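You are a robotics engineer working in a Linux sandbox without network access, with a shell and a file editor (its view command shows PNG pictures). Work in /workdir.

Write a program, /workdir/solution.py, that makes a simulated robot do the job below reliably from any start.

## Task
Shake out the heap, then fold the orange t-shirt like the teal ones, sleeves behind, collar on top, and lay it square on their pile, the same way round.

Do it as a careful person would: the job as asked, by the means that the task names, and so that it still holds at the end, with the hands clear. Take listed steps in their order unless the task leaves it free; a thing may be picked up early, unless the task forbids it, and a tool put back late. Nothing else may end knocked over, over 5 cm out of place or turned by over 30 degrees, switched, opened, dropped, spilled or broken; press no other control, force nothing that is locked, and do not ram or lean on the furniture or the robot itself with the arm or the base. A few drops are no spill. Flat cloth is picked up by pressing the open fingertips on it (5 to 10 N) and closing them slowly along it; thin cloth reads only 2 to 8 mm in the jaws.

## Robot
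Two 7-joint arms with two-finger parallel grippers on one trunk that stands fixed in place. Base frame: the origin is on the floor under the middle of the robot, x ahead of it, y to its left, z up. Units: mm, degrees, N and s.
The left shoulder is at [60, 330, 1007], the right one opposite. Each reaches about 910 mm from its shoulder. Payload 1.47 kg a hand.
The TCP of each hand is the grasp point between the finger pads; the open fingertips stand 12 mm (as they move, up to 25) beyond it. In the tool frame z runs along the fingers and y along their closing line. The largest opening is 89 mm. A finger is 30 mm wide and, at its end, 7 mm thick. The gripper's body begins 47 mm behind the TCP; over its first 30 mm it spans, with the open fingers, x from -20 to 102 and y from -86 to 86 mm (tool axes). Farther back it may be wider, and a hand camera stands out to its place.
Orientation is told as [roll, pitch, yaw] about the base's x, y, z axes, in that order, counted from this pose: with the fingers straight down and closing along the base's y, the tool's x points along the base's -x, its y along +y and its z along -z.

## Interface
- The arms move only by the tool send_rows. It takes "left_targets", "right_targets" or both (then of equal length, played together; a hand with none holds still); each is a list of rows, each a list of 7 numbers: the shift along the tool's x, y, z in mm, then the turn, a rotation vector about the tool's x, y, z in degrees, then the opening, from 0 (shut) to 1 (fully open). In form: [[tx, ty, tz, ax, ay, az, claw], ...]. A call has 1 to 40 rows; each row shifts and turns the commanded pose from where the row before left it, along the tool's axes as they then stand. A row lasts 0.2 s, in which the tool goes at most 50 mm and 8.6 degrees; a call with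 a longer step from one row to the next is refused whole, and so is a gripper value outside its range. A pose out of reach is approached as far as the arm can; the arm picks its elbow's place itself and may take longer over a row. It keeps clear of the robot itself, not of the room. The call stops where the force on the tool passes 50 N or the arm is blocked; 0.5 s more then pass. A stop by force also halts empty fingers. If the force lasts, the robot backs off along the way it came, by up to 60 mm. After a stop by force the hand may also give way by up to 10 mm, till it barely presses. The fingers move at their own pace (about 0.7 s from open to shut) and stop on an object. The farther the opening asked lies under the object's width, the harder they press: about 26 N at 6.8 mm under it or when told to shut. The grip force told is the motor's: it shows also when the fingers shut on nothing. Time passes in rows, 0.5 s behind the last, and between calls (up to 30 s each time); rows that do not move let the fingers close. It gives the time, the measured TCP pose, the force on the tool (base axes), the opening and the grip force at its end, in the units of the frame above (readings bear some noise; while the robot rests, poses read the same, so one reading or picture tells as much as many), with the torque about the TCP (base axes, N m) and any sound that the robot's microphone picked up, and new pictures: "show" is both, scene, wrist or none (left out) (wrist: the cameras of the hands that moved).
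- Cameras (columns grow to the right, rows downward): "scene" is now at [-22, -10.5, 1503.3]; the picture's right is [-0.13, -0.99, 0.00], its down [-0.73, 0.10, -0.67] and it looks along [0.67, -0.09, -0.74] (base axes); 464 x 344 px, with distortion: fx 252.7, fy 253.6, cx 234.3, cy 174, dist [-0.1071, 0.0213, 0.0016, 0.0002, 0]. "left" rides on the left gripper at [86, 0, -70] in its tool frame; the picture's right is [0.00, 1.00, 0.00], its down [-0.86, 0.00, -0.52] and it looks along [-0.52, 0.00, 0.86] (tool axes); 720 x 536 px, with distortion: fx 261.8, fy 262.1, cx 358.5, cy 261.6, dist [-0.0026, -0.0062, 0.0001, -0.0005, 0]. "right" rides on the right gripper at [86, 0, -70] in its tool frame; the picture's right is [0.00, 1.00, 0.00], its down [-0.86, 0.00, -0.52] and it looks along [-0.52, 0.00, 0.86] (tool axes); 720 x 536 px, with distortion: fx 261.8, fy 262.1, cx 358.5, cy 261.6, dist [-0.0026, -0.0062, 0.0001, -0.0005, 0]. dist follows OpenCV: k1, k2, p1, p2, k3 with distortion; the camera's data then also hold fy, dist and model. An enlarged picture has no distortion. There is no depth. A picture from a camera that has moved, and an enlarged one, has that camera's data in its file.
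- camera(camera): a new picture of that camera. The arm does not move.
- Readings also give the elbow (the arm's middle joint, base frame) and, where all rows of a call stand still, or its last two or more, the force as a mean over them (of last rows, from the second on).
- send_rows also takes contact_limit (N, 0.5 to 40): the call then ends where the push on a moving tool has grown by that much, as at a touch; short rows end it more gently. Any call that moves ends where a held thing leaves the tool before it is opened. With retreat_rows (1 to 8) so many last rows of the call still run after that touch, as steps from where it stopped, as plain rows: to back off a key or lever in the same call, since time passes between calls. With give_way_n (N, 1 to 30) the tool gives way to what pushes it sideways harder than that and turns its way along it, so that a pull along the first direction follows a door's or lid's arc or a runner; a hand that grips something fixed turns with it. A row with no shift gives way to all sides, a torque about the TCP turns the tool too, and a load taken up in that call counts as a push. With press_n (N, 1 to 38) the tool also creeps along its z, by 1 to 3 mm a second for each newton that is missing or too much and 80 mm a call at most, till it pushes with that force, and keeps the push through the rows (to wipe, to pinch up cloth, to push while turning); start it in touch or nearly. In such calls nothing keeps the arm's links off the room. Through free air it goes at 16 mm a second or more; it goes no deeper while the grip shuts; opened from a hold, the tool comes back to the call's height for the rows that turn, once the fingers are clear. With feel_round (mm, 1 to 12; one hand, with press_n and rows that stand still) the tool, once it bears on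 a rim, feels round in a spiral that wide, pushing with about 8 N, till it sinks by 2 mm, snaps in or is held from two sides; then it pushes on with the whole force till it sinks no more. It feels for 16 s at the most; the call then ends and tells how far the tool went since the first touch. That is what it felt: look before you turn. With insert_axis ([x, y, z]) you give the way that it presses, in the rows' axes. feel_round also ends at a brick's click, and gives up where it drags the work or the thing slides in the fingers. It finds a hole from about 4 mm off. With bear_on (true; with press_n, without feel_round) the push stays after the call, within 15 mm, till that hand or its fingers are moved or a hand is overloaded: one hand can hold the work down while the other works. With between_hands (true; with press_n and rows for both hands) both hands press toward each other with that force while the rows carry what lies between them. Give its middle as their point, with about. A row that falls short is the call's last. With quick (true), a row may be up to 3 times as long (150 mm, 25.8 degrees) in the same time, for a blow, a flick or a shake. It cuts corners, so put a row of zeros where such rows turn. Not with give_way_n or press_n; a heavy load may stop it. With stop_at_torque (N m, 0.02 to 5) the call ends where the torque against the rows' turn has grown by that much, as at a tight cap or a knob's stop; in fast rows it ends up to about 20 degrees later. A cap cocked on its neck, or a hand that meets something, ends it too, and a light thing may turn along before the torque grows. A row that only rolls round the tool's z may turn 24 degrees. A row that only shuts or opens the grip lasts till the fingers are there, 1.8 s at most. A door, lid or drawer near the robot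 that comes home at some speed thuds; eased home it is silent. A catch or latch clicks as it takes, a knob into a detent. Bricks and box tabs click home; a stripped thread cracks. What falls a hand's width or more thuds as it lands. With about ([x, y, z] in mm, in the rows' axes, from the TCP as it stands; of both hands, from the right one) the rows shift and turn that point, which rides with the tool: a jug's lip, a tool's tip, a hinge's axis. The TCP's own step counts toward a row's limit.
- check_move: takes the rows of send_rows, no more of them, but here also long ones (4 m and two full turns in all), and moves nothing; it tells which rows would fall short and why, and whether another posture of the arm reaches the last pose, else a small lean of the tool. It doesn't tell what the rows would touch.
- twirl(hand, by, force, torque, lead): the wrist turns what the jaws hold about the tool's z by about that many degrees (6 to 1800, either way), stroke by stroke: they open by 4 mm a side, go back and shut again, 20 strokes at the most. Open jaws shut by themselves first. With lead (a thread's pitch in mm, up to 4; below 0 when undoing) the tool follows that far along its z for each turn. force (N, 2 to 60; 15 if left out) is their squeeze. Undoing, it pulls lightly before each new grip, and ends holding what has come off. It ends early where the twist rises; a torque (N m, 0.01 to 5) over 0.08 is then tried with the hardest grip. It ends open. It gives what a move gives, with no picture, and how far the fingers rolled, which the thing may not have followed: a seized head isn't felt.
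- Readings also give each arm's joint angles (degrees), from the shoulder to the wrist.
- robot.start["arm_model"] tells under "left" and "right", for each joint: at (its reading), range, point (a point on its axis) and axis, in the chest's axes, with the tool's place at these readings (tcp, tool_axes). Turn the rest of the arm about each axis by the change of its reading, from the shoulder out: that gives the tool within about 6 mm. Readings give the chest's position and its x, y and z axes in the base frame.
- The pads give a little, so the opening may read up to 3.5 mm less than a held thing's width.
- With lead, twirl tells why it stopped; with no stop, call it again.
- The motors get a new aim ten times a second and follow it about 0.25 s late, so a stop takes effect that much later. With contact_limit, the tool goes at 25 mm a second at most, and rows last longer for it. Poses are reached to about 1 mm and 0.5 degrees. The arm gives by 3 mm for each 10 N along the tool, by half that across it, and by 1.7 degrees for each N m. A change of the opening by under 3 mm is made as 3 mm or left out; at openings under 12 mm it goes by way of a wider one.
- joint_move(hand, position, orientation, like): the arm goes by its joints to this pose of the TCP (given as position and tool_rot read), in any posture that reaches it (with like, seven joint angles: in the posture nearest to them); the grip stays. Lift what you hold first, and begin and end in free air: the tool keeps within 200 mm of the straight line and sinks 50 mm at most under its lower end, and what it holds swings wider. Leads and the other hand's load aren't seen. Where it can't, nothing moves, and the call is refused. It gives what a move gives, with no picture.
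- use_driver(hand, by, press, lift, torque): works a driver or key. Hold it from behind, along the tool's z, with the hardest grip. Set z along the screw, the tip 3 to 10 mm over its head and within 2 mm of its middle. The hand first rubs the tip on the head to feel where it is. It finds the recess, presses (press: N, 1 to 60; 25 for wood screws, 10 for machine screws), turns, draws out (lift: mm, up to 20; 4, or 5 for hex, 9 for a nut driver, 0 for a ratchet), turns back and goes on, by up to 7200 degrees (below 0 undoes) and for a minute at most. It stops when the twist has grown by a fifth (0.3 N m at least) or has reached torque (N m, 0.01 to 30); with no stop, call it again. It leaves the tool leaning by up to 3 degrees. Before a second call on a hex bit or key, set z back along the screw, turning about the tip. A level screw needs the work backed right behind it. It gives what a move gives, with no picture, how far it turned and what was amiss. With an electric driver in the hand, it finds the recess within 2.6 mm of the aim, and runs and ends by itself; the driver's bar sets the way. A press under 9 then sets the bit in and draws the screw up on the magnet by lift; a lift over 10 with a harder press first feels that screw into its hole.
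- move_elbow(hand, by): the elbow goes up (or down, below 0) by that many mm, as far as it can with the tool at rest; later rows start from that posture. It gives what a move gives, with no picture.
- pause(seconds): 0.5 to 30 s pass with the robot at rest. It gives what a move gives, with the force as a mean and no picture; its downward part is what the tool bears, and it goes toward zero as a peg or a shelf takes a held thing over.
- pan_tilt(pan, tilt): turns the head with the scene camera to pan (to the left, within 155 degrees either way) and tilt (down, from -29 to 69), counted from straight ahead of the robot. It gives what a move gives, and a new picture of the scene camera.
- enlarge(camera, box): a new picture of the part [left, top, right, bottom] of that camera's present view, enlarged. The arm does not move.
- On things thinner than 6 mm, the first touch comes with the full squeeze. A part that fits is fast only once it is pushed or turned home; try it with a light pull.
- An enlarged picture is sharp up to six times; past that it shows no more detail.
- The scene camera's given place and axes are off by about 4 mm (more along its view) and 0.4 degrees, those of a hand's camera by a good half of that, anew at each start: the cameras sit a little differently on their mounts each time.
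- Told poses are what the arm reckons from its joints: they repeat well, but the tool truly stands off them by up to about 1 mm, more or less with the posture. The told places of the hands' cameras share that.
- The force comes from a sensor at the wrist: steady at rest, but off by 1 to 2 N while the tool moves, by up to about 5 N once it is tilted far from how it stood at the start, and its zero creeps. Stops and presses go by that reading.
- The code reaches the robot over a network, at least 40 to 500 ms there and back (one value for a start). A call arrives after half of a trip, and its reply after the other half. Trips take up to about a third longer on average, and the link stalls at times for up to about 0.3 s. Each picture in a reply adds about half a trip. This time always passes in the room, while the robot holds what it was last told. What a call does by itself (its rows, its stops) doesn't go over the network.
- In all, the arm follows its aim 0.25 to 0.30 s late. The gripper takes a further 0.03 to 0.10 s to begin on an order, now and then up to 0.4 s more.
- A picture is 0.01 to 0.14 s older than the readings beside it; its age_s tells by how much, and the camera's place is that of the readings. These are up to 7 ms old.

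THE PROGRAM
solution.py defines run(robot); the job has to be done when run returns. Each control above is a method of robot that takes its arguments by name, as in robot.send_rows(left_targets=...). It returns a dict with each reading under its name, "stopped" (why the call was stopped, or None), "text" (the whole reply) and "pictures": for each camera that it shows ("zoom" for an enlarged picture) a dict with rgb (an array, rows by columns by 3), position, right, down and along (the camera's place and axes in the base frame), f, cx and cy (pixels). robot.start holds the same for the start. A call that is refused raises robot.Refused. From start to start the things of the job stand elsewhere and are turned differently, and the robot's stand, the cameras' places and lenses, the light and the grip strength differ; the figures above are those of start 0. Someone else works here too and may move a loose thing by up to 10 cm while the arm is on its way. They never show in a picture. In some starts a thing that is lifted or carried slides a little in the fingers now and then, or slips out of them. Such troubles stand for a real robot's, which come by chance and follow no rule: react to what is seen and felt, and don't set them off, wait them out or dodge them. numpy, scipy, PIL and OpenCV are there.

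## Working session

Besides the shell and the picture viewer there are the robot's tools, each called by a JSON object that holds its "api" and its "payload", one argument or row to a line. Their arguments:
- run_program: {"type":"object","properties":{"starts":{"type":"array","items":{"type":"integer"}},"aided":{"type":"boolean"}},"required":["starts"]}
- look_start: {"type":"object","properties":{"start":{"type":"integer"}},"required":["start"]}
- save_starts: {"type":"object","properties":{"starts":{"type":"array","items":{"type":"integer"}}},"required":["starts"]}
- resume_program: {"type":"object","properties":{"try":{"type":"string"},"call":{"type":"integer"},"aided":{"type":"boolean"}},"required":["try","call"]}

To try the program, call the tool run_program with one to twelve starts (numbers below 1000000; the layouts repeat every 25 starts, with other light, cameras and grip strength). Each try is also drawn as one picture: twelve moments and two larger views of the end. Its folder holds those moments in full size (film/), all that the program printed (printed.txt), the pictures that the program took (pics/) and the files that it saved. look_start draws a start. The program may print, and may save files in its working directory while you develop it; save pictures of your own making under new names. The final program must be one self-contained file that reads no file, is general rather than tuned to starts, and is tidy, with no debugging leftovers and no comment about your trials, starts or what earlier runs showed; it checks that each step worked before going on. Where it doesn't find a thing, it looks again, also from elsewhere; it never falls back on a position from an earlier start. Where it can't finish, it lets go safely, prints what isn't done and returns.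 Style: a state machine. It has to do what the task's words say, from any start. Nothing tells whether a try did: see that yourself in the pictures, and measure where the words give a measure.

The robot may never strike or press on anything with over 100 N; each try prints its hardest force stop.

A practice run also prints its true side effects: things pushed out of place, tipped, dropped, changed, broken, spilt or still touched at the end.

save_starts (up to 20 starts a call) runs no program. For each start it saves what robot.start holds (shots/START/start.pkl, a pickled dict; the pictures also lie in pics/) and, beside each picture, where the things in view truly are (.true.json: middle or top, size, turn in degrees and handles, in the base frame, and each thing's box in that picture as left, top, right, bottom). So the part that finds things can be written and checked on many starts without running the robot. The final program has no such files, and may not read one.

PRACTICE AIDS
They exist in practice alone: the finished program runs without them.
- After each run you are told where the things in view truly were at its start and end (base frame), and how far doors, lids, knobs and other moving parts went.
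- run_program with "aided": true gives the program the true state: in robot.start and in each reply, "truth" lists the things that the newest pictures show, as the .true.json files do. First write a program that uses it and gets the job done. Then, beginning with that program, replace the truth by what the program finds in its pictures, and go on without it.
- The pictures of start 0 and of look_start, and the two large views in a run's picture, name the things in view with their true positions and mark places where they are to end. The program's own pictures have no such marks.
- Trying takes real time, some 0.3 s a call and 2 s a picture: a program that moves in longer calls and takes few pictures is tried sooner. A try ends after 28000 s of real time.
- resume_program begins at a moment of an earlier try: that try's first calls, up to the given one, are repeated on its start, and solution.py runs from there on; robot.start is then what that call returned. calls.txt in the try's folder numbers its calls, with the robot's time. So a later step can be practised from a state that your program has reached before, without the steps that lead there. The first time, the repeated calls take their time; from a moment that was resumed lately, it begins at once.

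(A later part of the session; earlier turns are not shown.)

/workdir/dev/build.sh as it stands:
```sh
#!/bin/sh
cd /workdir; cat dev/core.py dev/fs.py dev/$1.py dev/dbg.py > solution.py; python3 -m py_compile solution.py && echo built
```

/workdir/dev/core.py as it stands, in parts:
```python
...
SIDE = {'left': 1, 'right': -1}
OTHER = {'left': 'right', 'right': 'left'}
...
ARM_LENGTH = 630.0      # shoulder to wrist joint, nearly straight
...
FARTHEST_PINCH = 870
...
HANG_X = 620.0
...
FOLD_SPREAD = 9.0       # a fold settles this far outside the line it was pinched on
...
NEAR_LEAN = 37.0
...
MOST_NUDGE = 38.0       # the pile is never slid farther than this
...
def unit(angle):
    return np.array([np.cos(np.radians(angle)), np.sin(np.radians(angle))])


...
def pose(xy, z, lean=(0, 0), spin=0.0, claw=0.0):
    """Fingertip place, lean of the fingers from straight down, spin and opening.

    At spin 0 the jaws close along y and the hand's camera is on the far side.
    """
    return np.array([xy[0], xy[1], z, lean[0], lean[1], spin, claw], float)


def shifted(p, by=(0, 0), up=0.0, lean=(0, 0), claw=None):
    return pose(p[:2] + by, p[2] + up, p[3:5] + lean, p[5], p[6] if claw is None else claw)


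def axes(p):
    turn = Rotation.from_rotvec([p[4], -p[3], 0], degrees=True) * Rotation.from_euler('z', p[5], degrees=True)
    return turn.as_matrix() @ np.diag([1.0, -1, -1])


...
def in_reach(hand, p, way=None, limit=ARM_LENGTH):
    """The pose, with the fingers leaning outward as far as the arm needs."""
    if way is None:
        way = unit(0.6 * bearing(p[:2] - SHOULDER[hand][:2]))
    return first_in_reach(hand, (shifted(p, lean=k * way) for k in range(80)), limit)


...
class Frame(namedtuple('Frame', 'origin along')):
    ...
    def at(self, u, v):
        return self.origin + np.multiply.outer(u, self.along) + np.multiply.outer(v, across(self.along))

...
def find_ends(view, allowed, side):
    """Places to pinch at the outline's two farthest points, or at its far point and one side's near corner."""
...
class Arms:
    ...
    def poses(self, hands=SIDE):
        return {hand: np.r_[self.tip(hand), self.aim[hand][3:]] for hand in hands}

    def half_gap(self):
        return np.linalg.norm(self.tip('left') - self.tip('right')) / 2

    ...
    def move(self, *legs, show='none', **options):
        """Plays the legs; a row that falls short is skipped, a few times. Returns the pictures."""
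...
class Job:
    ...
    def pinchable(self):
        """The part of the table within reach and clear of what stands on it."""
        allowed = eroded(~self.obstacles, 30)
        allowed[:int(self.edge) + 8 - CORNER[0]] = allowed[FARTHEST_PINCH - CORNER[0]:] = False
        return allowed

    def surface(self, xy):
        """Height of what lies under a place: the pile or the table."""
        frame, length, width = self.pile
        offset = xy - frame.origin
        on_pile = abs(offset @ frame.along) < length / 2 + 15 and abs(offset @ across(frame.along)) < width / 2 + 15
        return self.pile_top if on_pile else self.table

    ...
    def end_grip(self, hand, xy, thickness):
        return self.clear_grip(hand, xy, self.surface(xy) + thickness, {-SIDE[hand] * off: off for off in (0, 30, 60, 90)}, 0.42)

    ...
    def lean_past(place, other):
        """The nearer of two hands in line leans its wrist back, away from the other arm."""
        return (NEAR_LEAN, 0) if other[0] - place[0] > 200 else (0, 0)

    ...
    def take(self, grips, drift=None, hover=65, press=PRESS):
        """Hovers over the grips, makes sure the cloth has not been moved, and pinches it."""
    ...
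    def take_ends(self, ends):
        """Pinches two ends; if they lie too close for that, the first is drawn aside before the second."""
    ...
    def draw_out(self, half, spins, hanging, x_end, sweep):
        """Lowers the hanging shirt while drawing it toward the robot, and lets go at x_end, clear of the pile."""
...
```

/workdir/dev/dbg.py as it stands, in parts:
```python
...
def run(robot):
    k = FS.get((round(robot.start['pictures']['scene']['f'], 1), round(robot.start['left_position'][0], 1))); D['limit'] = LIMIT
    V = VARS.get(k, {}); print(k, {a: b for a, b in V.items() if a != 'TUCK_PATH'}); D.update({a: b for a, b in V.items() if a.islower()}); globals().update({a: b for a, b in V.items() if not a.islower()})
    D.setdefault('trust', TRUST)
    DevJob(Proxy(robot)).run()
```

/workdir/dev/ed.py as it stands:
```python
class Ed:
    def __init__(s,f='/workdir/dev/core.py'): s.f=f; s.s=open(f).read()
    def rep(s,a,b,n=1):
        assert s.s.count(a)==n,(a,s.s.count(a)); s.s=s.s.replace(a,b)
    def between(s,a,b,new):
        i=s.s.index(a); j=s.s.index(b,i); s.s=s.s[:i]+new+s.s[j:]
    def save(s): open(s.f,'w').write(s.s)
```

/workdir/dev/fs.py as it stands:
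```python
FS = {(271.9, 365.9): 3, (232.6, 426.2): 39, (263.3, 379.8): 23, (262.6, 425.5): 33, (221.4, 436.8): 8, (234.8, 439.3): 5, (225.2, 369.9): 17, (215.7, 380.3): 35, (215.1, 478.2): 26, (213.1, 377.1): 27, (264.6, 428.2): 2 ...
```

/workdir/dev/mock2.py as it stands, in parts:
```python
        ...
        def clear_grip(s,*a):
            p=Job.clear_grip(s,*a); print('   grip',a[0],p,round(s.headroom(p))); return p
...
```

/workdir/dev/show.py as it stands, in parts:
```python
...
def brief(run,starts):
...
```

View /tmp/m.png

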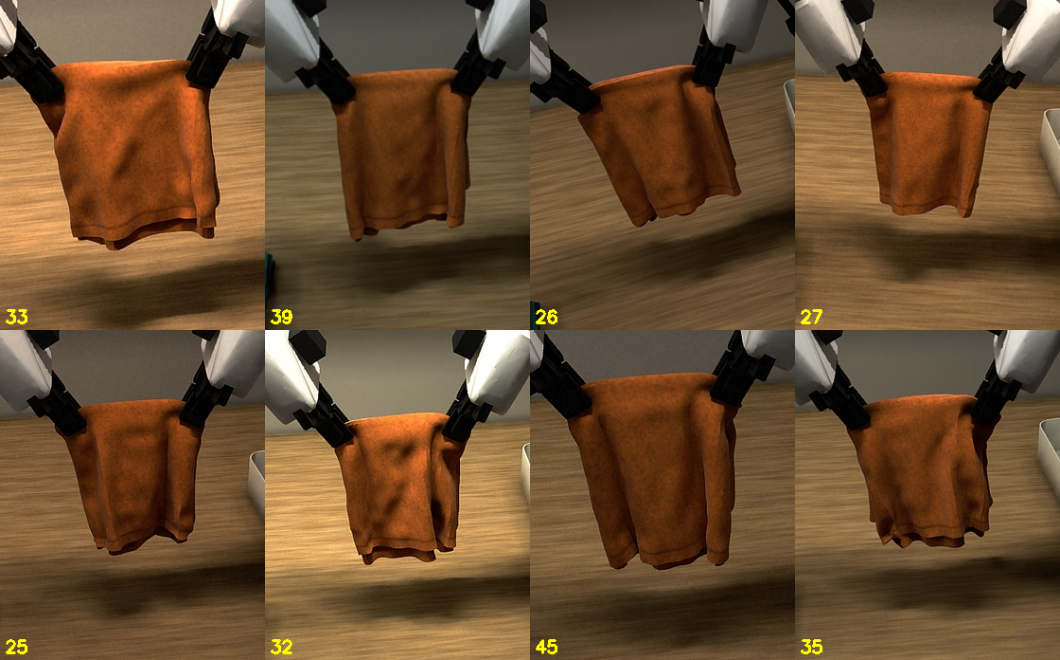

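```bash
cd /workdir/dev; cp core.py core_017.py; python3 - <<'E'
from ed import Ed
e=Ed()
e.between("FOLD_SPREAD = 9.0","TUCK_CLAW","""IN_LINE = 180.0         # hands this far apart in x can pinch one behind the other
ABREAST = 230.0         # or this far apart in y, side by side
FOLD_INSETS = ((14, 17), (10, 10))      # folds settle outside their pinches: first and second, at hem and shoulder
""")
e.rep("STACK_ROLL = 28.0","STACK_ROLL = 20.0")
e.rep("MOST_NUDGE = 38.0       # the pile is never slid farther than this","MOST_NUDGE = 45.0       # the pile's side is never pushed farther than this")
e.rep("""        self.move(*({hand: shifted(p, up=up) for hand, p in grips.items()} | {'rows': rows}
                    for up, rows in ((20, 1), (8, 2))))
""","""        self.move(*({hand: backed_off(p, up) for hand, p in grips.items()} | {'rows': rows}
                    for up, rows in ((20, 1), (8, 2))))
""")
e.rep("""def angle_between(a, b):""","""def backed_off(p, up):
    \"\"\"The pose, drawn back along the fingers till it is higher by `up`.\"\"\"
    along = axes(p)[:, 2]
    return shifted(p, up * along[:2] / along[2], up)


def angle_between(a, b):""")
e.rep("if x > FARTHEST_PINCH - 40 or abs(y) > 180:","if not self.edge + 70 < x < FARTHEST_PINCH - 40 or abs(y) > 180:")
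e.between("        far, other = find_ends(self.view","        if not self.table_felt:","""        ends = find_ends(self.view, self.pinchable(), self.fresh_side)
        ends = dict(zip(SIDE, sorted(ends, key=lambda end: -end[1])))
        self.fresh_side, self.turned, self.spreads = None, False, 0
        self.take_ends(ends)
""")
e.rep("""        self.draw_out(half, spins, hanging, self.edge + 30, 8)
        self.fresh_side = fresh
""","""        self.draw_out(half, spins, hanging, max(self.edge + 30, FAR_END - hanging.depth), 8)
        self.fresh_side = SIDE[max(ends, key=lambda hand: ends[hand][0])]
""")
e.rep("""            self.draw_out(half, spins, hanging, self.edge + 30, 8)
            self.fresh_side, self.spreads""","""            self.draw_out(half, spins, hanging, max(self.edge + 30, FAR_END - hanging.depth), 8)
            self.fresh_side, self.spreads""")
e.rep("HEM_BITE = 6.0","FAR_END = 770.0         # what is drawn out reaches about to here\nHEM_BITE = 6.0")
e.between("        line = side * (self.pile.width / 2 - FOLD_SPREAD","        low_end += front.along","""        low_line, high_line = side * (self.pile.width / 2 - np.array(FOLD_INSETS[self.tucks[-side] > 0]))
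        hem, shoulder = (np.median(end) for end in front.ends(shirt, low_line - side * np.arange(15.0)))
        low_end, high_end = front.at(hem + 23, low_line), front.at(shoulder - 20, high_line)
""")
e.rep("low_end += front.along * max(0, self.edge + 14 - low_end[0])","low_end += front.along * max(0, self.edge + 20 - low_end[0])")
e.between("            half = min(arms.half_gap(), 200) * (len(arms.holding) - 1)","            self.fresh_side = None\n        elif","""            half = min(arms.half_gap(), 200) * (len(arms.holding) - 1)
            aslant = sum(SIDE[hand] for hand in arms.holding)
            way = ((HANG_X, 0, 510), (FAR_END + 20, -70, 500), (self.edge + 70, 180, 125), (self.edge + 60, 185, 15))
            arms.move({hand: shifted(poses[hand], up=max(0, self.table + 400 - poses[hand][2])) for hand in arms.holding},
                      *({hand: pose((x, self.lane + aslant * y + SIDE[hand] * half), self.table + up) for hand in arms.holding}
                        | {'step': 38} for x, y, up in way))
""")
e.rep('"""Puts down what is still held: where it was pinched, or drawn out along the lane."""','"""Puts down what is still held: where it was pinched, or drawn out on the table."""')
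e.rep("""    def end_grip(self, hand, xy, thickness):
        return self.clear_grip(hand, xy, self.surface(xy) + thickness, {-SIDE[hand] * off: off for off in (0, 30, 60, 90)}, 0.42)
""","""    def end_grip(self, hand, xy, thickness, lean=(0, 0)):
        spins = {-SIDE[hand] * off: off for off in (0, 30, 60, 90)}
        return self.clear_grip(hand, xy, self.surface(xy) + thickness, spins, 0.42, lean)
""")
e.rep("return (NEAR_LEAN, 0) if other[0] - place[0] > 200 else (0, 0)","return (NEAR_LEAN, 0) if other[0] - place[0] > IN_LINE and abs(other[1] - place[1]) < ABREAST else (0, 0)")
e.rep("return min(lacking, MOST_NUDGE / 0.8 - self.nudged) if","return min(0.8 * lacking, MOST_NUDGE - self.nudged) if")
e.between("        grips = {hand: self.end_grip(hand, end, 0 if","            self.take(grips, hover=130)","""        grips = {hand: self.end_grip(hand, end, 0 if self.table_felt else 12, self.lean_past(end, ends[OTHER[hand]]))
                 for hand, end in ends.items()}
        gap = ends['left'] - ends['right']
        if abs(gap[0]) > IN_LINE or gap[1] > ABREAST:
""")
e.rep("(self.edge + 20, -np.inf))\n        height","(self.edge + 50, -np.inf))\n        height")
e.between("        arms.move({hand: shifted(p, up=40) for hand, p in held.items()},\n                  *(abreast","        arms.move({hand: shifted(p, (0, SIDE[hand] * (285","""        legs = [{hand: shifted(p, up=40) for hand, p in held.items()}]
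        for share, lower in ((0.2, 230), (0.6, 90), (1, 0)):
            middle, reach = start + share * (centre - start), half * unit(angle + share * (90 - angle))
            legs.append({hand: in_reach(hand, pose(middle + SIDE[hand] * reach, z - lower, (1 - share) * p[3:5],
                                                   p[5] + share * (spins[hand] - p[5])), limit=ARM_LENGTH - 18)
                         for hand, p in held.items()})
        arms.move(*legs)
""")
e.save()
E
python3 mock2.py 2>&1 | cut -c1-200 | tail -70; sed -n 1,60p mock.py; grep -h "find_ends" ../runs/01[5-7]_start*/log.txt | head -0
```

```text
['016_start47/01_survey.pkl', '016_start47/02_survey.pkl', '016_start47/03_shake_out.pkl', '016_start47/04_spread.pkl', '016_start47/05_tuck.pkl', '016_start47/06_tuck.pkl', '016_start47/07_carry.pkl'
== shake_out
   grip left [567.8   5.2 761.   37.    0.    0.    0.4] 66
   grip right [791.2 -63.  756.6  18.    0.    0.    0.4] 79
  t 46 calls 20
== spread
   grip left [767.6  85.8 759.9   5.2 -18.3 105.8   0.3] 40
   grip right [ 744.8 -165.1  756.6    0.4    6.    85.8    0.3] 71
  t 81 calls 34
== tuck
  t 106 calls 44
== tuck
  t 131 calls 54
== nudge
== sight_pile
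  t 142 calls 59
  t 144 calls 61
  t 155 calls 65
== stack
== inspect
  t 187 calls 76
inspect: the shirt is not square on the pile (28 mm off)
== fetch
  t 188 calls 78
   grip left [742.  292.  816.    0.    0.    0.    0.4] 92
== recover
  t 229 calls 93
== spread
   grip left [767.6  85.8 759.9   5.2 -18.3 105.8   0.3] 40
   grip right [ 744.8 -165.1  756.6    0.4    6.    85.8    0.3] 71
out of pictures
['016_start38/01_survey.pkl', '016_start38/02_survey.pkl', '016_start38/03_shake_out.pkl', '016_start38/04_spread.pkl', '016_start38/05_spread.pkl', '016_start38/06_tuck.pkl', '016_start38/07_tuck.pkl
== shake_out
   grip left [588.5  35.5 752.    0.    0.    0.    0.4] 84
   grip right [ 687.7 -176.7  752.     0.     0.     0.     0.4] 84
  t 54 calls 26
== spread
   grip left [784.6 143.8 760.1   6.6 -18.9 109.2   0.3] 38
   grip right [823.  -94.1 765.6  16.   42.1  69.2   0.3] 47
  t 89 calls 40
== spread
   grip left [728.  144.2 755.    0.    0.   92.9   0.3] 72
   grip right [ 740.  -116.6  759.4   -0.9   17.    92.9    0.3] 67
  t 123 calls 54
== spread
   grip left [504.5 -36.8 764.3  37.    0.    1.    0.3] 54
   grip right [778.  -32.7 759.6  18.    0.3   1.    0.3] 67
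  t 158 calls 68
== tuck
  t 183 calls 78
== tuck
  t 209 calls 88
== shake_out
   grip left [498.3  86.2 764.   37.    0.    0.    0.4] 54
   grip right [876.4 -80.1 764.6  40.    0.    0.    0.4] 52
  t 243 calls 102
== fetch
  t 245 calls 104
   grip left [732.  303.  816.    0.    0.    0.    0.4] 92
== recover
  t 287 calls 119
== spread
   grip left [728.  144.2 755.    0.    0.   92.9   0.3] 72
   grip right [ 740.  -116.6  759.4   -0.9   17.    92.9    0.3] 67
out of pictures
"""Dry run: integrates rows, checks limits and reach; pictures are canned."""
import pickle, sys, os, glob, numpy as np
from scipy.spatial.transform import Rotation as Rot
R0=np.diag([-1.,1,-1]); SH={'left':np.array([60.,330,1007]),'right':np.array([60.,-330,1007])}
class Mock:
    class Refused(Exception): pass
    def __init__(s,start,looks):
        s.start=pickle.load(open(f'/workdir/shots/{start}/start.pkl','rb')); s.looks=looks; s.k=-1; s.t=0; s.calls=0
        import json; s.truth=json.load(open(f'/workdir/shots/{start}/pics/000_scene.true.json'))['things']+[dict(name='teal',centre=[640,355,771],yaw=-85)]
        s.start['truth']=s.truth
        s.p={h:np.array(s.start[h+'_position']) for h in SH}; s.R={h:R0.copy() for h in SH}; s.c={h:1 for h in SH}; s.F=0
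    def reply(s,pics={},stopped=None):
        d=dict(s.start); d.update(clock=s.t,text='',pictures=pics,truth=s.truth,stopped=stopped); s.calls+=1
        for h in SH:
            d[h+'_position']=list(s.p[h]); d[h+'_tool_rot']=list(Rot.from_matrix(s.R[h]@R0).as_euler('xyz',degrees=True)); d[h+'_opening']=max(5,89*s.c[h]); d[h+'_ft_force']=[0,0,s.F]
        return d
    def send_rows(s,left_targets=None,right_targets=None,quick=False,show='none',contact_limit=None,press_n=None,**k):
        T={h:r for h,r in (('left',left_targets),('right',right_targets)) if r}
        n=len(next(iter(T.values()))); assert 1<=n<=40 and all(len(r)==n for r in T.values())
        st=None
        if contact_limit: n=min(n,6); st='the force on the tool changed by as much as was asked'
        for i in range(n):
            for h,r in T.items():
                w=np.array(r[i]); m=3 if quick else 1; assert np.isfinite(w).all()
                assert np.linalg.norm(w[:3])<=50*m and np.linalg.norm(w[3:6])<=8.6*m and 0<=w[6]<=1,w
                s.p[h]=s.p[h]+s.R[h]@w[:3]; s.R[h]=s.R[h]@Rot.from_rotvec(w[3:6],degrees=True).as_matrix(); s.c[h]=w[6]
                z=s.R[h][:,2]; a=s.p[h]-247*z-SH[h]; sp=np.hypot(a@z,np.sqrt(a@a-(a@z)**2)-76)
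                if sp>640: print('REACH call',s.calls,h,s.p[h].round(),round(sp))
                for c in [(102,86,-47),(102,-86,-47),(102,0,-47)]:
                    if (s.p[h]+s.R[h]@(np.array(c)*[1,.6,1]))[2]<745 and s.p[h][0]>440: print('BODY low',s.calls,h,s.p[h].round())
            if np.linalg.norm(s.p['left']-s.p['right'])<60: print('CLOSE',s.calls,s.p)
        s.t+=.2*n+.7; s.F=7 if press_n else 0
        return s.reply(s.start['pictures'],st)
    def joint_move(s,hand,position,orientation,like=None):
        s.p[hand]=np.array(position,float); s.R[hand]=Rot.from_euler('xyz',orientation,degrees=True).as_matrix()@R0; s.t+=4; return s.reply()
    def camera(s,camera):
        if camera!='left': return s.reply(s.start['pictures'])
        s.k=min(s.k+1,len(s.looks)-1); d=pickle.load(open(s.looks[s.k],'rb')); p=d['pictures']; s.cur=p
        return s.reply({camera:p.get('left',p['zoom'])})
    def enlarge(s,camera,box): return s.reply({'zoom':s.cur['zoom'] if camera=='left' else s.start['pictures']['scene']})
    def pan_tilt(s,pan,tilt): return s.reply(s.start['pictures'])
    def pause(s,seconds): s.t+=seconds; return s.reply()
if __name__=='__main__':
    looks=[os.path.abspath(x) for x in sys.argv[2:]]; src=open('/workdir/solution.py').read()
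    os.makedirs('/tmp/mock',exist_ok=True); os.chdir('/tmp/mock')
    for st in sys.argv[1].split(','):
        g={'__name__':'solution'}; exec(compile(src,'/workdir/solution.py','exec'),g); m=Mock(int(st),looks); g['run'](m); print(st,'ok t',round(m.t),'calls',m.calls)
```

```bash
cd /workdir/dev; sed -i "s/V = VARS.get(k, {})/V = VARS.get(k, VARS.get('all', {}))/" dbg.py
cat > v18.py <<'E'
LIMIT = 700; TRUST = False
VARS = {'all': dict(fail_first=True, stereo=False)}
E
./build.sh v18
```

```text
built
```

{"api": "run_program", "payload": {
  "starts": [50,51,52,53,54,55,56,57,58,59,60,61],
  "aided": true
}}

```text
start 50: the program ran to its end; ended at 534 s after 209 calls; force stops 0; side effects: none; picture: runs/018_start50/film.png
truly, at the start (base frame, mm): orange t-shirt middle [641.0, -41.0, 772.0], its own corners (two of the hem, then the upper outer ends) [[562.0, -45.0, 741.0], [634.0, -36.0, 741.0], [690.0, -139.0, 741.0], [586.0, 36.0, 741.0]], the middle of its top edge [725.0, -63.0, 745.0], 21% lying open; folded teal t-shirt middle [623.0, 356.0, 771.0], turned -92.0 degrees; folded teal t-shirt middle [633.0, 345.0, 750.0], turned -95.0 degrees
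truly, at the end (base frame, mm): orange t-shirt middle [607.0, 355.0, 797.0], its own corners (two of the hem, then the upper outer ends) [[686.0, 391.0, 783.0], [666.0, 296.0, 786.0], [667.0, 353.0, 786.0], [648.0, 373.0, 787.0]], the middle of its top edge [721.0, 354.0, 785.0], 30% lying open; folded teal t-shirt middle [623.0, 356.0, 771.0], turned -92.0 degrees; folded teal t-shirt middle [633.0, 345.0, 750.0], turned -95.0 degrees; washing basket middle [828.0, -340.0, 780.0], turned -168.0 degrees

start 51: the program ran to its end; ended at 702 s after 277 calls; force stops 0; side effects: none; picture: runs/018_start51/film.png
truly, at the start (base frame, mm): orange t-shirt middle [635.0, -59.0, 772.0], its own corners (two of the hem, then the upper outer ends) [[714.0, -54.0, 741.0], [642.0, -63.0, 741.0], [586.0, 39.0, 741.0], [690.0, -136.0, 741.0]], the middle of its top edge [551.0, -37.0, 745.0], 20% lying open
truly, at the end (base frame, mm): orange t-shirt middle [645.0, -21.0, 747.0], its own corners (two of the hem, then the upper outer ends) [[453.0, 138.0, 764.0], [426.0, -87.0, 733.0], [744.0, -114.0, 741.0], [739.0, 134.0, 748.0]], the middle of its top edge [830.0, -78.0, 742.0], 66% lying open; washing basket middle [872.0, -335.0, 780.0], turned 179.0 degrees

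start 52: the program ran to its end; ended at 707 s after 296 calls; force stops 0; side effects: none; picture: runs/018_start52/film.png
truly, at the start (base frame, mm): orange t-shirt middle [635.0, -59.0, 772.0], its own corners (two of the hem, then the upper outer ends) [[714.0, -54.0, 741.0], [642.0, -63.0, 741.0], [586.0, 39.0, 741.0], [690.0, -136.0, 741.0]], the middle of its top edge [551.0, -37.0, 745.0], 20% lying open; folded teal t-shirt middle [643.0, 349.0, 771.0], turned -69.0 degrees; folded teal t-shirt middle [655.0, 347.0, 750.0], turned -72.0 degrees
truly, at the end (base frame, mm): orange t-shirt middle [651.0, 30.0, 748.0], its own corners (two of the hem, then the upper outer ends) [[439.0, -75.0, 734.0], [434.0, 121.0, 739.0], [784.0, 127.0, 756.0], [690.0, -86.0, 747.0]], the middle of its top edge [849.0, 0.0, 745.0], 72% lying open; washing basket middle [893.0, -333.0, 780.0], turned -171.0 degrees

start 53: the program ran to its end; ended at 715 s after 341 calls; force stops 10, the hardest at 57 N; side effects: none; picture: runs/018_start53/film.png
truly, at the start (base frame, mm): orange t-shirt middle [635.0, -59.0, 772.0], its own corners (two of the hem, then the upper outer ends) [[714.0, -54.0, 741.0], [642.0, -63.0, 741.0], [586.0, 39.0, 741.0], [690.0, -136.0, 741.0]], the middle of its top edge [551.0, -37.0, 745.0], 20% lying open; folded teal t-shirt middle [619.0, 355.0, 771.0], turned -89.0 degrees; folded teal t-shirt middle [630.0, 347.0, 750.0], turned -92.0 degrees
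truly, at the end (base frame, mm): orange t-shirt middle [550.0, 42.0, 763.0], its own corners (two of the hem, then the upper outer ends) [[475.0, -106.0, 822.0], [497.0, -62.0, 755.0], [595.0, 196.0, 742.0], [716.0, 7.0, 748.0]], the middle of its top edge [551.0, 207.0, 762.0], 40% lying open; washing basket middle [607.0, -217.0, 780.0], turned 173.0 degrees; folded teal t-shirt middle [619.0, 355.0, 771.0], turned -89.0 degrees; folded teal t-shirt middle [630.0, 347.0, 750.0], turned -92.0 degrees

start 54: the program ran to its end; ended at 527 s after 221 calls; force stops 0; side effects: none; picture: runs/018_start54/film.png
truly, at the start (base frame, mm): orange t-shirt middle [635.0, -59.0, 772.0], its own corners (two of the hem, then the upper outer ends) [[714.0, -54.0, 741.0], [642.0, -63.0, 741.0], [586.0, 39.0, 741.0], [690.0, -136.0, 741.0]], the middle of its top edge [551.0, -37.0, 745.0], 20% lying open; folded teal t-shirt middle [642.0, 356.0, 771.0], turned -87.0 degrees; folded teal t-shirt middle [653.0, 349.0, 750.0], turned -90.0 degrees
truly, at the end (base frame, mm): orange t-shirt middle [632.0, 343.0, 799.0], its own corners (two of the hem, then the upper outer ends) [[701.0, 397.0, 787.0], [695.0, 296.0, 787.0], [659.0, 334.0, 794.0], [677.0, 332.0, 785.0]], the middle of its top edge [745.0, 337.0, 783.0], 28% lying open; folded teal t-shirt middle [638.0, 343.0, 771.0], turned -93.0 degrees; folded teal t-shirt middle [650.0, 339.0, 750.0], turned -93.0 degrees; washing basket middle [834.0, -362.0, 780.0], turned -177.0 degrees

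start 55: the program ran to its end; ended at 747 s after 305 calls; force stops 0; side effects: none; picture: runs/018_start55/film.png
truly, at the start (base frame, mm): orange t-shirt middle [641.0, -41.0, 772.0], its own corners (two of the hem, then the upper outer ends) [[562.0, -45.0, 741.0], [634.0, -36.0, 741.0], [690.0, -139.0, 741.0], [586.0, 36.0, 741.0]], the middle of its top edge [725.0, -63.0, 745.0], 21% lying open
truly, at the end (base frame, mm): orange t-shirt middle [625.0, 353.0, 796.0], its own corners (two of the hem, then the upper outer ends) [[695.0, 406.0, 790.0], [690.0, 307.0, 790.0], [677.0, 331.0, 796.0], [683.0, 358.0, 792.0]], the middle of its top edge [738.0, 359.0, 783.0], 30% lying open; folded teal t-shirt middle [633.0, 349.0, 771.0], turned -92.0 degrees; folded teal t-shirt middle [645.0, 347.0, 750.0], turned -92.0 degrees; washing basket middle [850.0, -337.0, 780.0], turned -175.0 degrees

start 56: the program ran to its end; ended at 749 s after 321 calls; force stops 0; side effects: none; picture: runs/018_start56/film.png
truly, at the start (base frame, mm): orange t-shirt middle [635.0, -59.0, 772.0], its own corners (two of the hem, then the upper outer ends) [[714.0, -55.0, 741.0], [642.0, -64.0, 741.0], [586.0, 39.0, 741.0], [690.0, -136.0, 741.0]], the middle of its top edge [551.0, -37.0, 745.0], 20% lying open
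truly, at the end (base frame, mm): orange t-shirt middle [632.0, 358.0, 797.0], its own corners (two of the hem, then the upper outer ends) [[704.0, 401.0, 790.0], [694.0, 321.0, 786.0], [671.0, 361.0, 787.0], [679.0, 355.0, 798.0]], the middle of its top edge [745.0, 357.0, 783.0], 30% lying open; folded teal t-shirt middle [639.0, 355.0, 771.0], turned -92.0 degrees; folded teal t-shirt middle [649.0, 345.0, 750.0], turned -95.0 degrees; washing basket middle [878.0, -361.0, 780.0], turned -176.0 degrees

start 57: the program ran to its end; ended at 482 s after 196 calls; force stops 0; side effects: none; picture: runs/018_start57/film.png
truly, at the start (base frame, mm): orange t-shirt middle [641.0, -41.0, 772.0], its own corners (two of the hem, then the upper outer ends) [[562.0, -45.0, 741.0], [634.0, -36.0, 741.0], [690.0, -139.0, 741.0], [586.0, 36.0, 741.0]], the middle of its top edge [725.0, -63.0, 745.0], 21% lying open; folded teal t-shirt middle [633.0, 353.0, 771.0], turned -91.0 degrees; folded teal t-shirt middle [643.0, 344.0, 750.0], turned -94.0 degrees
truly, at the end (base frame, mm): orange t-shirt middle [617.0, 354.0, 797.0], its own corners (two of the hem, then the upper outer ends) [[684.0, 404.0, 791.0], [674.0, 311.0, 794.0], [661.0, 310.0, 797.0], [678.0, 351.0, 783.0]], the middle of its top edge [737.0, 349.0, 783.0], 30% lying open; folded teal t-shirt middle [633.0, 353.0, 771.0], turned -91.0 degrees; folded teal t-shirt middle [643.0, 344.0, 750.0], turned -94.0 degrees; washing basket middle [890.0, -333.0, 780.0], turned -177.0 degrees

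start 58: the program ran to its end; ended at 461 s after 195 calls; force stops 0; side effects: none; picture: runs/018_start58/film.png
truly, at the start (base frame, mm): orange t-shirt middle [641.0, -41.0, 772.0], its own corners (two of the hem, then the upper outer ends) [[562.0, -45.0, 741.0], [634.0, -36.0, 741.0], [690.0, -139.0, 741.0], [586.0, 36.0, 741.0]], the middle of its top edge [725.0, -63.0, 745.0], 21% lying open; folded teal t-shirt middle [605.0, 353.0, 771.0], turned -97.0 degrees
truly, at the end (base frame, mm): orange t-shirt middle [598.0, 358.0, 799.0], its own corners (two of the hem, then the upper outer ends) [[682.0, 382.0, 790.0], [669.0, 331.0, 785.0], [635.0, 363.0, 794.0], [643.0, 343.0, 803.0]], the middle of its top edge [709.0, 342.0, 783.0], 28% lying open; folded teal t-shirt middle [605.0, 353.0, 771.0], turned -97.0 degrees; folded teal t-shirt middle [614.0, 338.0, 750.0], turned -100.0 degrees; washing basket middle [917.0, -343.0, 780.0], turned 180.0 degrees

start 59: the program ran to its end; ended at 712 s after 308 calls; force stops 0; side effects: none; picture: runs/018_start59/film.png
truly, at the start (base frame, mm): orange t-shirt middle [635.0, -59.0, 772.0], its own corners (two of the hem, then the upper outer ends) [[714.0, -54.0, 741.0], [642.0, -63.0, 741.0], [586.0, 39.0, 741.0], [690.0, -136.0, 741.0]], the middle of its top edge [551.0, -37.0, 745.0], 20% lying open
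truly, at the end (base frame, mm): orange t-shirt middle [676.0, 11.0, 744.0], its own corners (two of the hem, then the upper outer ends) [[456.0, 173.0, 750.0], [446.0, -148.0, 746.0], [794.0, -224.0, 743.0], [813.0, 211.0, 749.0]], the middle of its top edge [869.0, 15.0, 742.0], 96% lying open; folded teal t-shirt middle [632.0, 353.0, 771.0], turned -94.0 degrees; folded teal t-shirt middle [643.0, 346.0, 750.0], turned -95.0 degrees

start 60: the program ran to its end; ended at 706 s after 284 calls; force stops 0; side effects: none; picture: runs/018_start60/film.png
truly, at the start (base frame, mm): orange t-shirt middle [641.0, -41.0, 772.0], its own corners (two of the hem, then the upper outer ends) [[562.0, -45.0, 741.0], [634.0, -36.0, 741.0], [690.0, -139.0, 741.0], [586.0, 36.0, 741.0]], the middle of its top edge [725.0, -63.0, 745.0], 21% lying open; folded teal t-shirt middle [634.0, 354.0, 771.0], turned -86.0 degrees; folded teal t-shirt middle [647.0, 349.0, 750.0], turned -89.0 degrees
truly, at the end (base frame, mm): orange t-shirt middle [669.0, 11.0, 750.0], its own corners (two of the hem, then the upper outer ends) [[455.0, -56.0, 742.0], [464.0, 55.0, 745.0], [822.0, 35.0, 764.0], [703.0, -74.0, 741.0]], the middle of its top edge [835.0, -16.0, 748.0], 68% lying open; washing basket middle [905.0, -336.0, 780.0], turned -170.0 degrees

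start 61: the program ran to its end; ended at 711 s after 335 calls; force stops 0; side effects: none; picture: runs/018_start61/film.png
truly, at the start (base frame, mm): orange t-shirt middle [635.0, -59.0, 772.0], its own corners (two of the hem, then the upper outer ends) [[714.0, -54.0, 741.0], [642.0, -63.0, 741.0], [586.0, 39.0, 741.0], [690.0, -136.0, 741.0]], the middle of its top edge [551.0, -37.0, 745.0], 20% lying open
truly, at the end (base frame, mm): orange t-shirt middle [617.0, -22.0, 749.0], its own corners (two of the hem, then the upper outer ends) [[682.0, 70.0, 743.0], [562.0, 198.0, 742.0], [806.0, 58.0, 744.0], [543.0, -227.0, 741.0]], the middle of its top edge [674.0, -164.0, 742.0], 57% lying open; folded teal t-shirt middle [645.0, 353.0, 771.0], turned -89.0 degrees; folded teal t-shirt middle [656.0, 345.0, 750.0], turned -92.0 degrees; washing basket middle [929.0, -352.0, 780.0], turned -173.0 degrees
```

```bash
cd /workdir/dev; python3 - <<'E'
from show import *
brief('018',range(50,62))
E
grep -A12 -i "basket" ../shots/28/pics/000_scene.true.json | tr -d ' \n' | cut -c1-400; echo;  grep -A12 -i "basket" ../shots/3/pics/000_scene.true.json | tr -d ' \n' | cut -c1-400
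```

```text
<None {'fail_first': True, 'stereo': False}> survey shake_out spread tuck tuck <tuck: the shirt has been moved> recover tuck <NEED -5 lacking -6> stack inspect <FINAL (-106, -88) (-105, 89) (93, -99) (91, 91) w 177 190 neck (99, 5) own (57, 20) (43, -40) (43, -11) (34, 12) top 828.0 size None> <inspect: the shirt is not square on the pile (8 mm off)> fetch recover shake_out shake_out shake_out spread tuck tuck <NEED -5 lacking -6> stack inspect <FINAL (-111, -88) (-109, 91) (100, -94) (89, 91) w 179 185 neck (98, 1) own (61, 37) (45, -58) (44, -1) (24, 17) top 819.0 size None> <The shirt lies folded on the pile, within 16 mm of its edges.>
<None {'fail_first': True, 'stereo': False}> survey shake_out spread spread tuck tuck <NEED 0 lacking 0> stack inspect <FINAL (-111, -82) (-105, 91) (78, -107) (92, 103) w 173 210 neck (105, -3) own (61, 35) (40, -49) (22, -25) (25, 2) top 824.0 size None> <inspect: the shirt is not square on the pile (14 mm off)> fetch recover shake_out shake_out shake_out spread tuck tuck <NEED 0 lacking 0> stack inspect <FINAL (-99, -88) (-99, 92) (94, -86) (94, 100) w 180 186 neck (98, 4) own (58, 49) (35, -48) (40, -15) (34, 21) top 824.0 size None> <inspect: the shirt is not square on the pile (18 mm off)> fetch recover shake_out spread spread tuck <dev time limit>
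<None {'fail_first': True, 'stereo': False}> survey shake_out spread spread tuck tuck <NEED 41 lacking 52> nudge <NEED 41 lacking 52> sight_pile <PILE [643.0, 321.0, 771.0] -80.0> <PILE [643.0, 321.0, 771.0] -80.0> <NEED 4 lacking 13> stack inspect <FINAL (-104, -88) (-112, 78) (94, -108) (85, 113) w 166 221 neck (108, -1) own (72, 70) (32, -56) (34, -17) (50, 7) top 822.0 size None> <inspect: the shirt is not square on the pile (23 mm off)> fetch recover shake_out spread spread tuck tuck <NEED 4 lacking 13> stack inspect <FINAL (-107, -95) (-113, 89) (111, -77) (110, 79) w 184 156 neck (120, 16) own (34, 88) (19, -63) (50, -58) (37, 54) top 825.0 size None> <inspect: the shirt on the pile is not smooth, with its collar in the middle> fetch recover shake_out spread <spread: the shirt does not hang from both hem corners> spread <spread: the shirt does not hang from both hem corners> shake_out spread spread <dev time limit>
<None {'fail_first': True, 'stereo': False}> survey shake_out spread spread ['stopped in row 3 (left hand): the held thing left the tool; the commanded pose is now the measured one'] <spread: no cloth in the left hand> recover shake_out ['stopped in row 20 (right hand): the force on the tool passed its limit at 55 N (the readings are from after  <shake_out: stopped in row 20 (right hand): the force on the tool passed its limit at 55 N (the readings are from after the stop); the commanded pose is now the measured one> recover fetch recover shake_out spread ['stopped in row 3 (right hand): the force on the tool passed its limit at 50 N (the readings are from after t <spread: stopped in row 3 (right hand): the force on the tool passed its limit at 50 N (the readings are from after the stop); the commanded pose is now the measured one> recover shake_out <shake_out: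 stopped in row 3 (right hand): the force on the tool passed its limit at 50 N (the readings are from after the stop); the commanded pose is now the measured one> recover shake_out <shake_out: stopped in row 3 (right hand): the force on the tool passed its limit at 50 N (the readings are from after the stop); the commanded pose is now the measured one> recover spread <spread: the shirt has been moved> recover shake_out <shake_out: the shirt has been moved> recover shake_out <shake_out: the shirt has been moved> recover shake_out shake_out <shake_out: stopped in row 4 (right hand): the force on the tool passed its limit at 50 N (the readings are from after the stop); the commanded pose is now the measured one> recover shake_out <shake_out: stopped in row 3 (right hand): the force on the tool passed its limit at 50 N (the readings are from after the stop); the commanded pose is now the measured one> recover shake_out <shake_out: stopped in row 4 (right hand): the force on the tool passed its limit at 57 N (the readings are from after the stop); the commanded pose is now the measured one> recover shake_out shake_out <shake_out: stopped in row 2 (right hand): the force on the tool passed its limit at 50 N (the readings are from after the stop) (hand on the other arm); the commanded pose is now the measured one> recover shake_out shake_out <shake_out: stopped in row 2 (right hand): the force on the tool passed its limit at 50 N (the readings are from after the stop); the commanded pose is now the measured one> recover shake_out shake_out <shake_out: stopped in row 4 (right hand): the held thing left the tool; the commanded pose is now the measured one> recover shake_out <shake_out: stopped in row 3 (right hand): the held thing left the tool; the commanded pose is now the measured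 one> recover shake_out <shake_out: stopped in row 3 (right hand): the held thing left the tool; the commanded pose is now the measured one> recover shake_out <shake_out: stopped in row 4 (right hand): the held thing left the tool; the commanded pose is now the measured one> recover shake_out <shake_out: stopped in row 1 (right hand): the arm was blocked (hand on something outside); the commanded pose is now the measured one> recover shake_out <shake_out: stopped in row 5 (right hand): the force on the tool passed its limit at 50 N (the readings are from after the stop); the commanded pose is now the measured one> recover shake_out <dev time limit> (24 !!)
<None {'fail_first': True, 'stereo': False}> survey shake_out spread spread tuck tuck <NEED 20 lacking 26> nudge <NEED 20 lacking 26> sight_pile <PILE [638.0, 343.0, 771.0] -93.0> <PILE [638.0, 343.0, 771.0] -93.0> <NEED -1 lacking -2> stack inspect <FINAL (-99, -96) (-103, 91) (89, -113) (98, 98) w 187 211 neck (115, 0) own (72, 37) (48, -67) (59, -33) (36, 4) top 822.0 size None> <inspect: the shirt is not square on the pile (28 mm off)> fetch recover shake_out shake_out shake_out spread tuck tuck <NEED -1 lacking -2> stack inspect <FINAL (-104, -81) (-101, 82) (109, -77) (95, 103) w 163 180 neck (107, 0) own (60, 57) (59, -43) (21, -7) (39, -8) top 827.0 size None> <The shirt lies folded on the pile, within 12 mm of its edges.>
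<None {'fail_first': True, 'stereo': False}> survey shake_out spread tuck tuck <NEED 8 lacking 10> nudge <NEED 8 lacking 10> sight_pile <PILE [633.0, 349.0, 771.0] -92.0> <PILE [633.0, 349.0, 771.0] -92.0> <NEED -2 lacking -3> stack inspect <FINAL (-104, -87) (-109, 83) (102, -94) (92, 103) w 170 197 neck (110, 8) own (84, 29) (47, -46) (51, -21) (38, 0) top 824.0 size None> <inspect: the shirt is not square on the pile (14 mm off)> fetch recover shake_out shake_out shake_out spread tuck tuck <NEED -2 lacking -3> stack inspect <FINAL (-120, -79) (-111, 83) (87, -100) (97, 92) w 162 192 neck (101, -2) own (41, 40) (43, -41) (29, -23) (21, 10) top 820.0 size None> <inspect: the shirt is not square on the pile (17 mm off)> fetch recover shake_out spread tuck tuck tuck ['left row 8 (row 8: MEET; short by 16.0 mm and 0.0 degrees)'] <NEED -2 lacking -3> stack inspect <FINAL (-105, -95) (-113, 90) (101, -87) (96, 103) w 185 190 neck (104, 13) own (59, 59) (58, -39) (44, -16) (49, 10) top 821.0 size None> <inspect: the shirt is not square on the pile (18 mm off)> fetch <dev time limit>
<None {'fail_first': True, 'stereo': False}> survey shake_out spread spread tuck tuck <NEED 4 lacking 5> stack inspect <FINAL (-112, -88) (-106, 89) (91, -102) (84, 110) w 177 212 neck (109, -4) own (72, 42) (26, -44) (30, -15) (42, 2) top 821.0 size None> <inspect: the shirt is not square on the pile (22 mm off)> fetch recover shake_out shake_out shake_out spread tuck tuck <NEED 4 lacking 5> stack inspect <FINAL (-109, -88) (-114, 82) (104, -88) (95, 103) w 170 191 neck (104, -1) own (56, 41) (60, -50) (30, -5) (46, 16) top 821.0 size None> <inspect: the shirt is not square on the pile (20 mm off)> fetch recover shake_out shake_out shake_out spread tuck tuck <NEED 4 lacking 5> stack inspect <FINAL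 (-106, -82) (-108, 89) (101, -92) (99, 100) w 171 192 neck (105, 5) own (63, 48) (56, -32) (31, 7) (39, 1) top 822.0 size None> <The shirt lies folded on the pile, within 16 mm of its edges.>
<None {'fail_first': True, 'stereo': False}> survey shake_out spread tuck tuck <NEED 2 lacking 2> stack inspect <FINAL (-110, -85) (-111, 83) (109, -89) (91, 103) w 168 192 neck (112, 7) own (79, 55) (39, -64) (36, -47) (49, 7) top 825.0 size None> <inspect: the shirt is not square on the pile (14 mm off)> fetch recover shake_out shake_out shake_out spread tuck tuck <NEED 2 lacking 2> stack inspect <FINAL (-111, -89) (-110, 91) (97, -98) (95, 94) w 180 192 neck (104, -2) own (50, 51) (41, -41) (28, -42) (45, -1) top 821.0 size None> <The shirt lies folded on the pile, within 12 mm of its edges.>
<None {'fail_first': True, 'stereo': False}> survey shake_out spread tuck tuck <NEED -37 lacking -46> stack inspect <FINAL (-106, -78) (-113, 84) (98, -92) (78, 106) w 162 198 neck (103, 8) own (77, 67) (51, -50) (55, -12) (43, 18) top 818.0 size None> <inspect: the shirt is not square on the pile (27 mm off)> fetch recover shake_out shake_out shake_out spread tuck tuck <NEED -37 lacking -46> stack inspect <FINAL (-107, -80) (-100, 92) (102, -86) (90, 104) w 172 190 neck (104, 1) own (72, 38) (66, -14) (28, 13) (38, -5) top 823.0 size None> <The shirt lies folded on the pile, within 13 mm of its edges.>
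<None {'fail_first': True, 'stereo': False}> survey shake_out sight_pile <PILE [633.0, 357.0, 771.0] -92.0> <PILE [633.0, 357.0, 771.0] -92.0> spread spread tuck ['stopped in row 11 (left hand): the held thing left the tool; the commanded pose is now the measured one'] <tuck: no cloth in the left hand> recover shake_out spread spread <spread: the shirt does not hang from both hem corners> shake_out spread spread <spread: the shirt does not hang from both hem corners> spread tuck tuck <NEED 7 lacking 8> nudge <NEED 7 lacking 8> sight_pile <PILE [632.0, 353.0, 771.0] -94.0> <PILE [632.0, 353.0, 771.0] -94.0> <NEED -1 lacking -2> stack inspect <FINAL (-105, -99) (-101, 95) (88, -109) (106, 94) w 194 203 neck (118, 8) own (55, 63) (19, -93) (35, -39) (43, 15) top 819.0 size None> <inspect: the shirt is not square on the pile (26 mm off)> fetch recover shake_out shake_out shake_out spread <dev time limit>
<None {'fail_first': True, 'stereo': False}> survey shake_out spread tuck tuck <NEED 13 lacking 16> nudge <NEED 13 lacking 16> sight_pile <PILE [632.0, 346.0, 771.0] -90.0> <PILE [632.0, 346.0, 771.0] -90.0> <NEED -0 lacking -0> stack inspect <FINAL (-105, -82) (-108, 87) (104, -97) (85, 105) w 169 202 neck (106, 12) own (80, 76) (64, -40) (46, 3) (35, -28) top 821.0 size None> <inspect: the shirt is not square on the pile (18 mm off)> fetch recover shake_out shake_out spread spread spread spread shake_out shake_out spread spread <spread: no cloth in the left hand> recover shake_out ['the right forearm leant on something, up to 13 N'] ['the right forearm leant on something, up to 45 N', 'hardest press of base, trunk or arm so far: 45 N'] ['the right forearm leant on something, up to 56 N', 'hardest press of base, trunk or arm so far: 54 N', 'stop <shake_out: stopped in row 4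 (right hand): the arm was blocked (forearm on something outside); the commanded pose is now the measured one> recover spread <spread: the shirt does not hang from both hem corners> shake_out <dev time limit> (26 !!)
<None {'fail_first': True, 'stereo': False}> survey shake_out spread spread <spread: the shirt does not hang from both hem corners> shake_out spread tuck tuck tuck <tuck: no cloth in the left hand> recover tuck <tuck: no cloth in the left hand> recover tuck <tuck: no cloth in the left hand> recover ['left row 2 (row 2: MEET; short by 12.0 mm and 0.0 degrees)'] ['left row 1 (row 1: MEET; short by 17.0 mm and 0.0 degrees)'] tuck ['left row 13 (row 13: MEET; short by 11.0 mm and 2.0 degrees)'] <tuck: no cloth in the left hand> recover <recover: stopped (left hand): the arm was blocked (arm near the other arm); the commanded pose is now the measured one> recover <recover: stopped (left hand): the arm was blocked (arm near the other arm); the commanded pose is now the measured one> recover tuck <tuck: no cloth in the left hand> recover <recover: stopped in row 1 (left hand): the arm was blocked (arm near the other arm); the commanded pose is now the measured one> recover <recover: stopped in row 1 (right hand): the arm was blocked (upper arm on the other arm); the commanded pose is now the measured one> recover shake_out shake_out spread <spread: the fingers found nothing to press on> recover spread <spread: no cloth in the right hand> recover spread <spread: no cloth in the right hand> recover spread <spread: no cloth in the right hand> recover shake_out shake_out spread <spread: the shirt does not hang from both hem corners> spread <spread: no cloth in the right hand> recover spread <spread: no cloth in the right hand> recover shake_out <dev time limit> (140 !!)
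```

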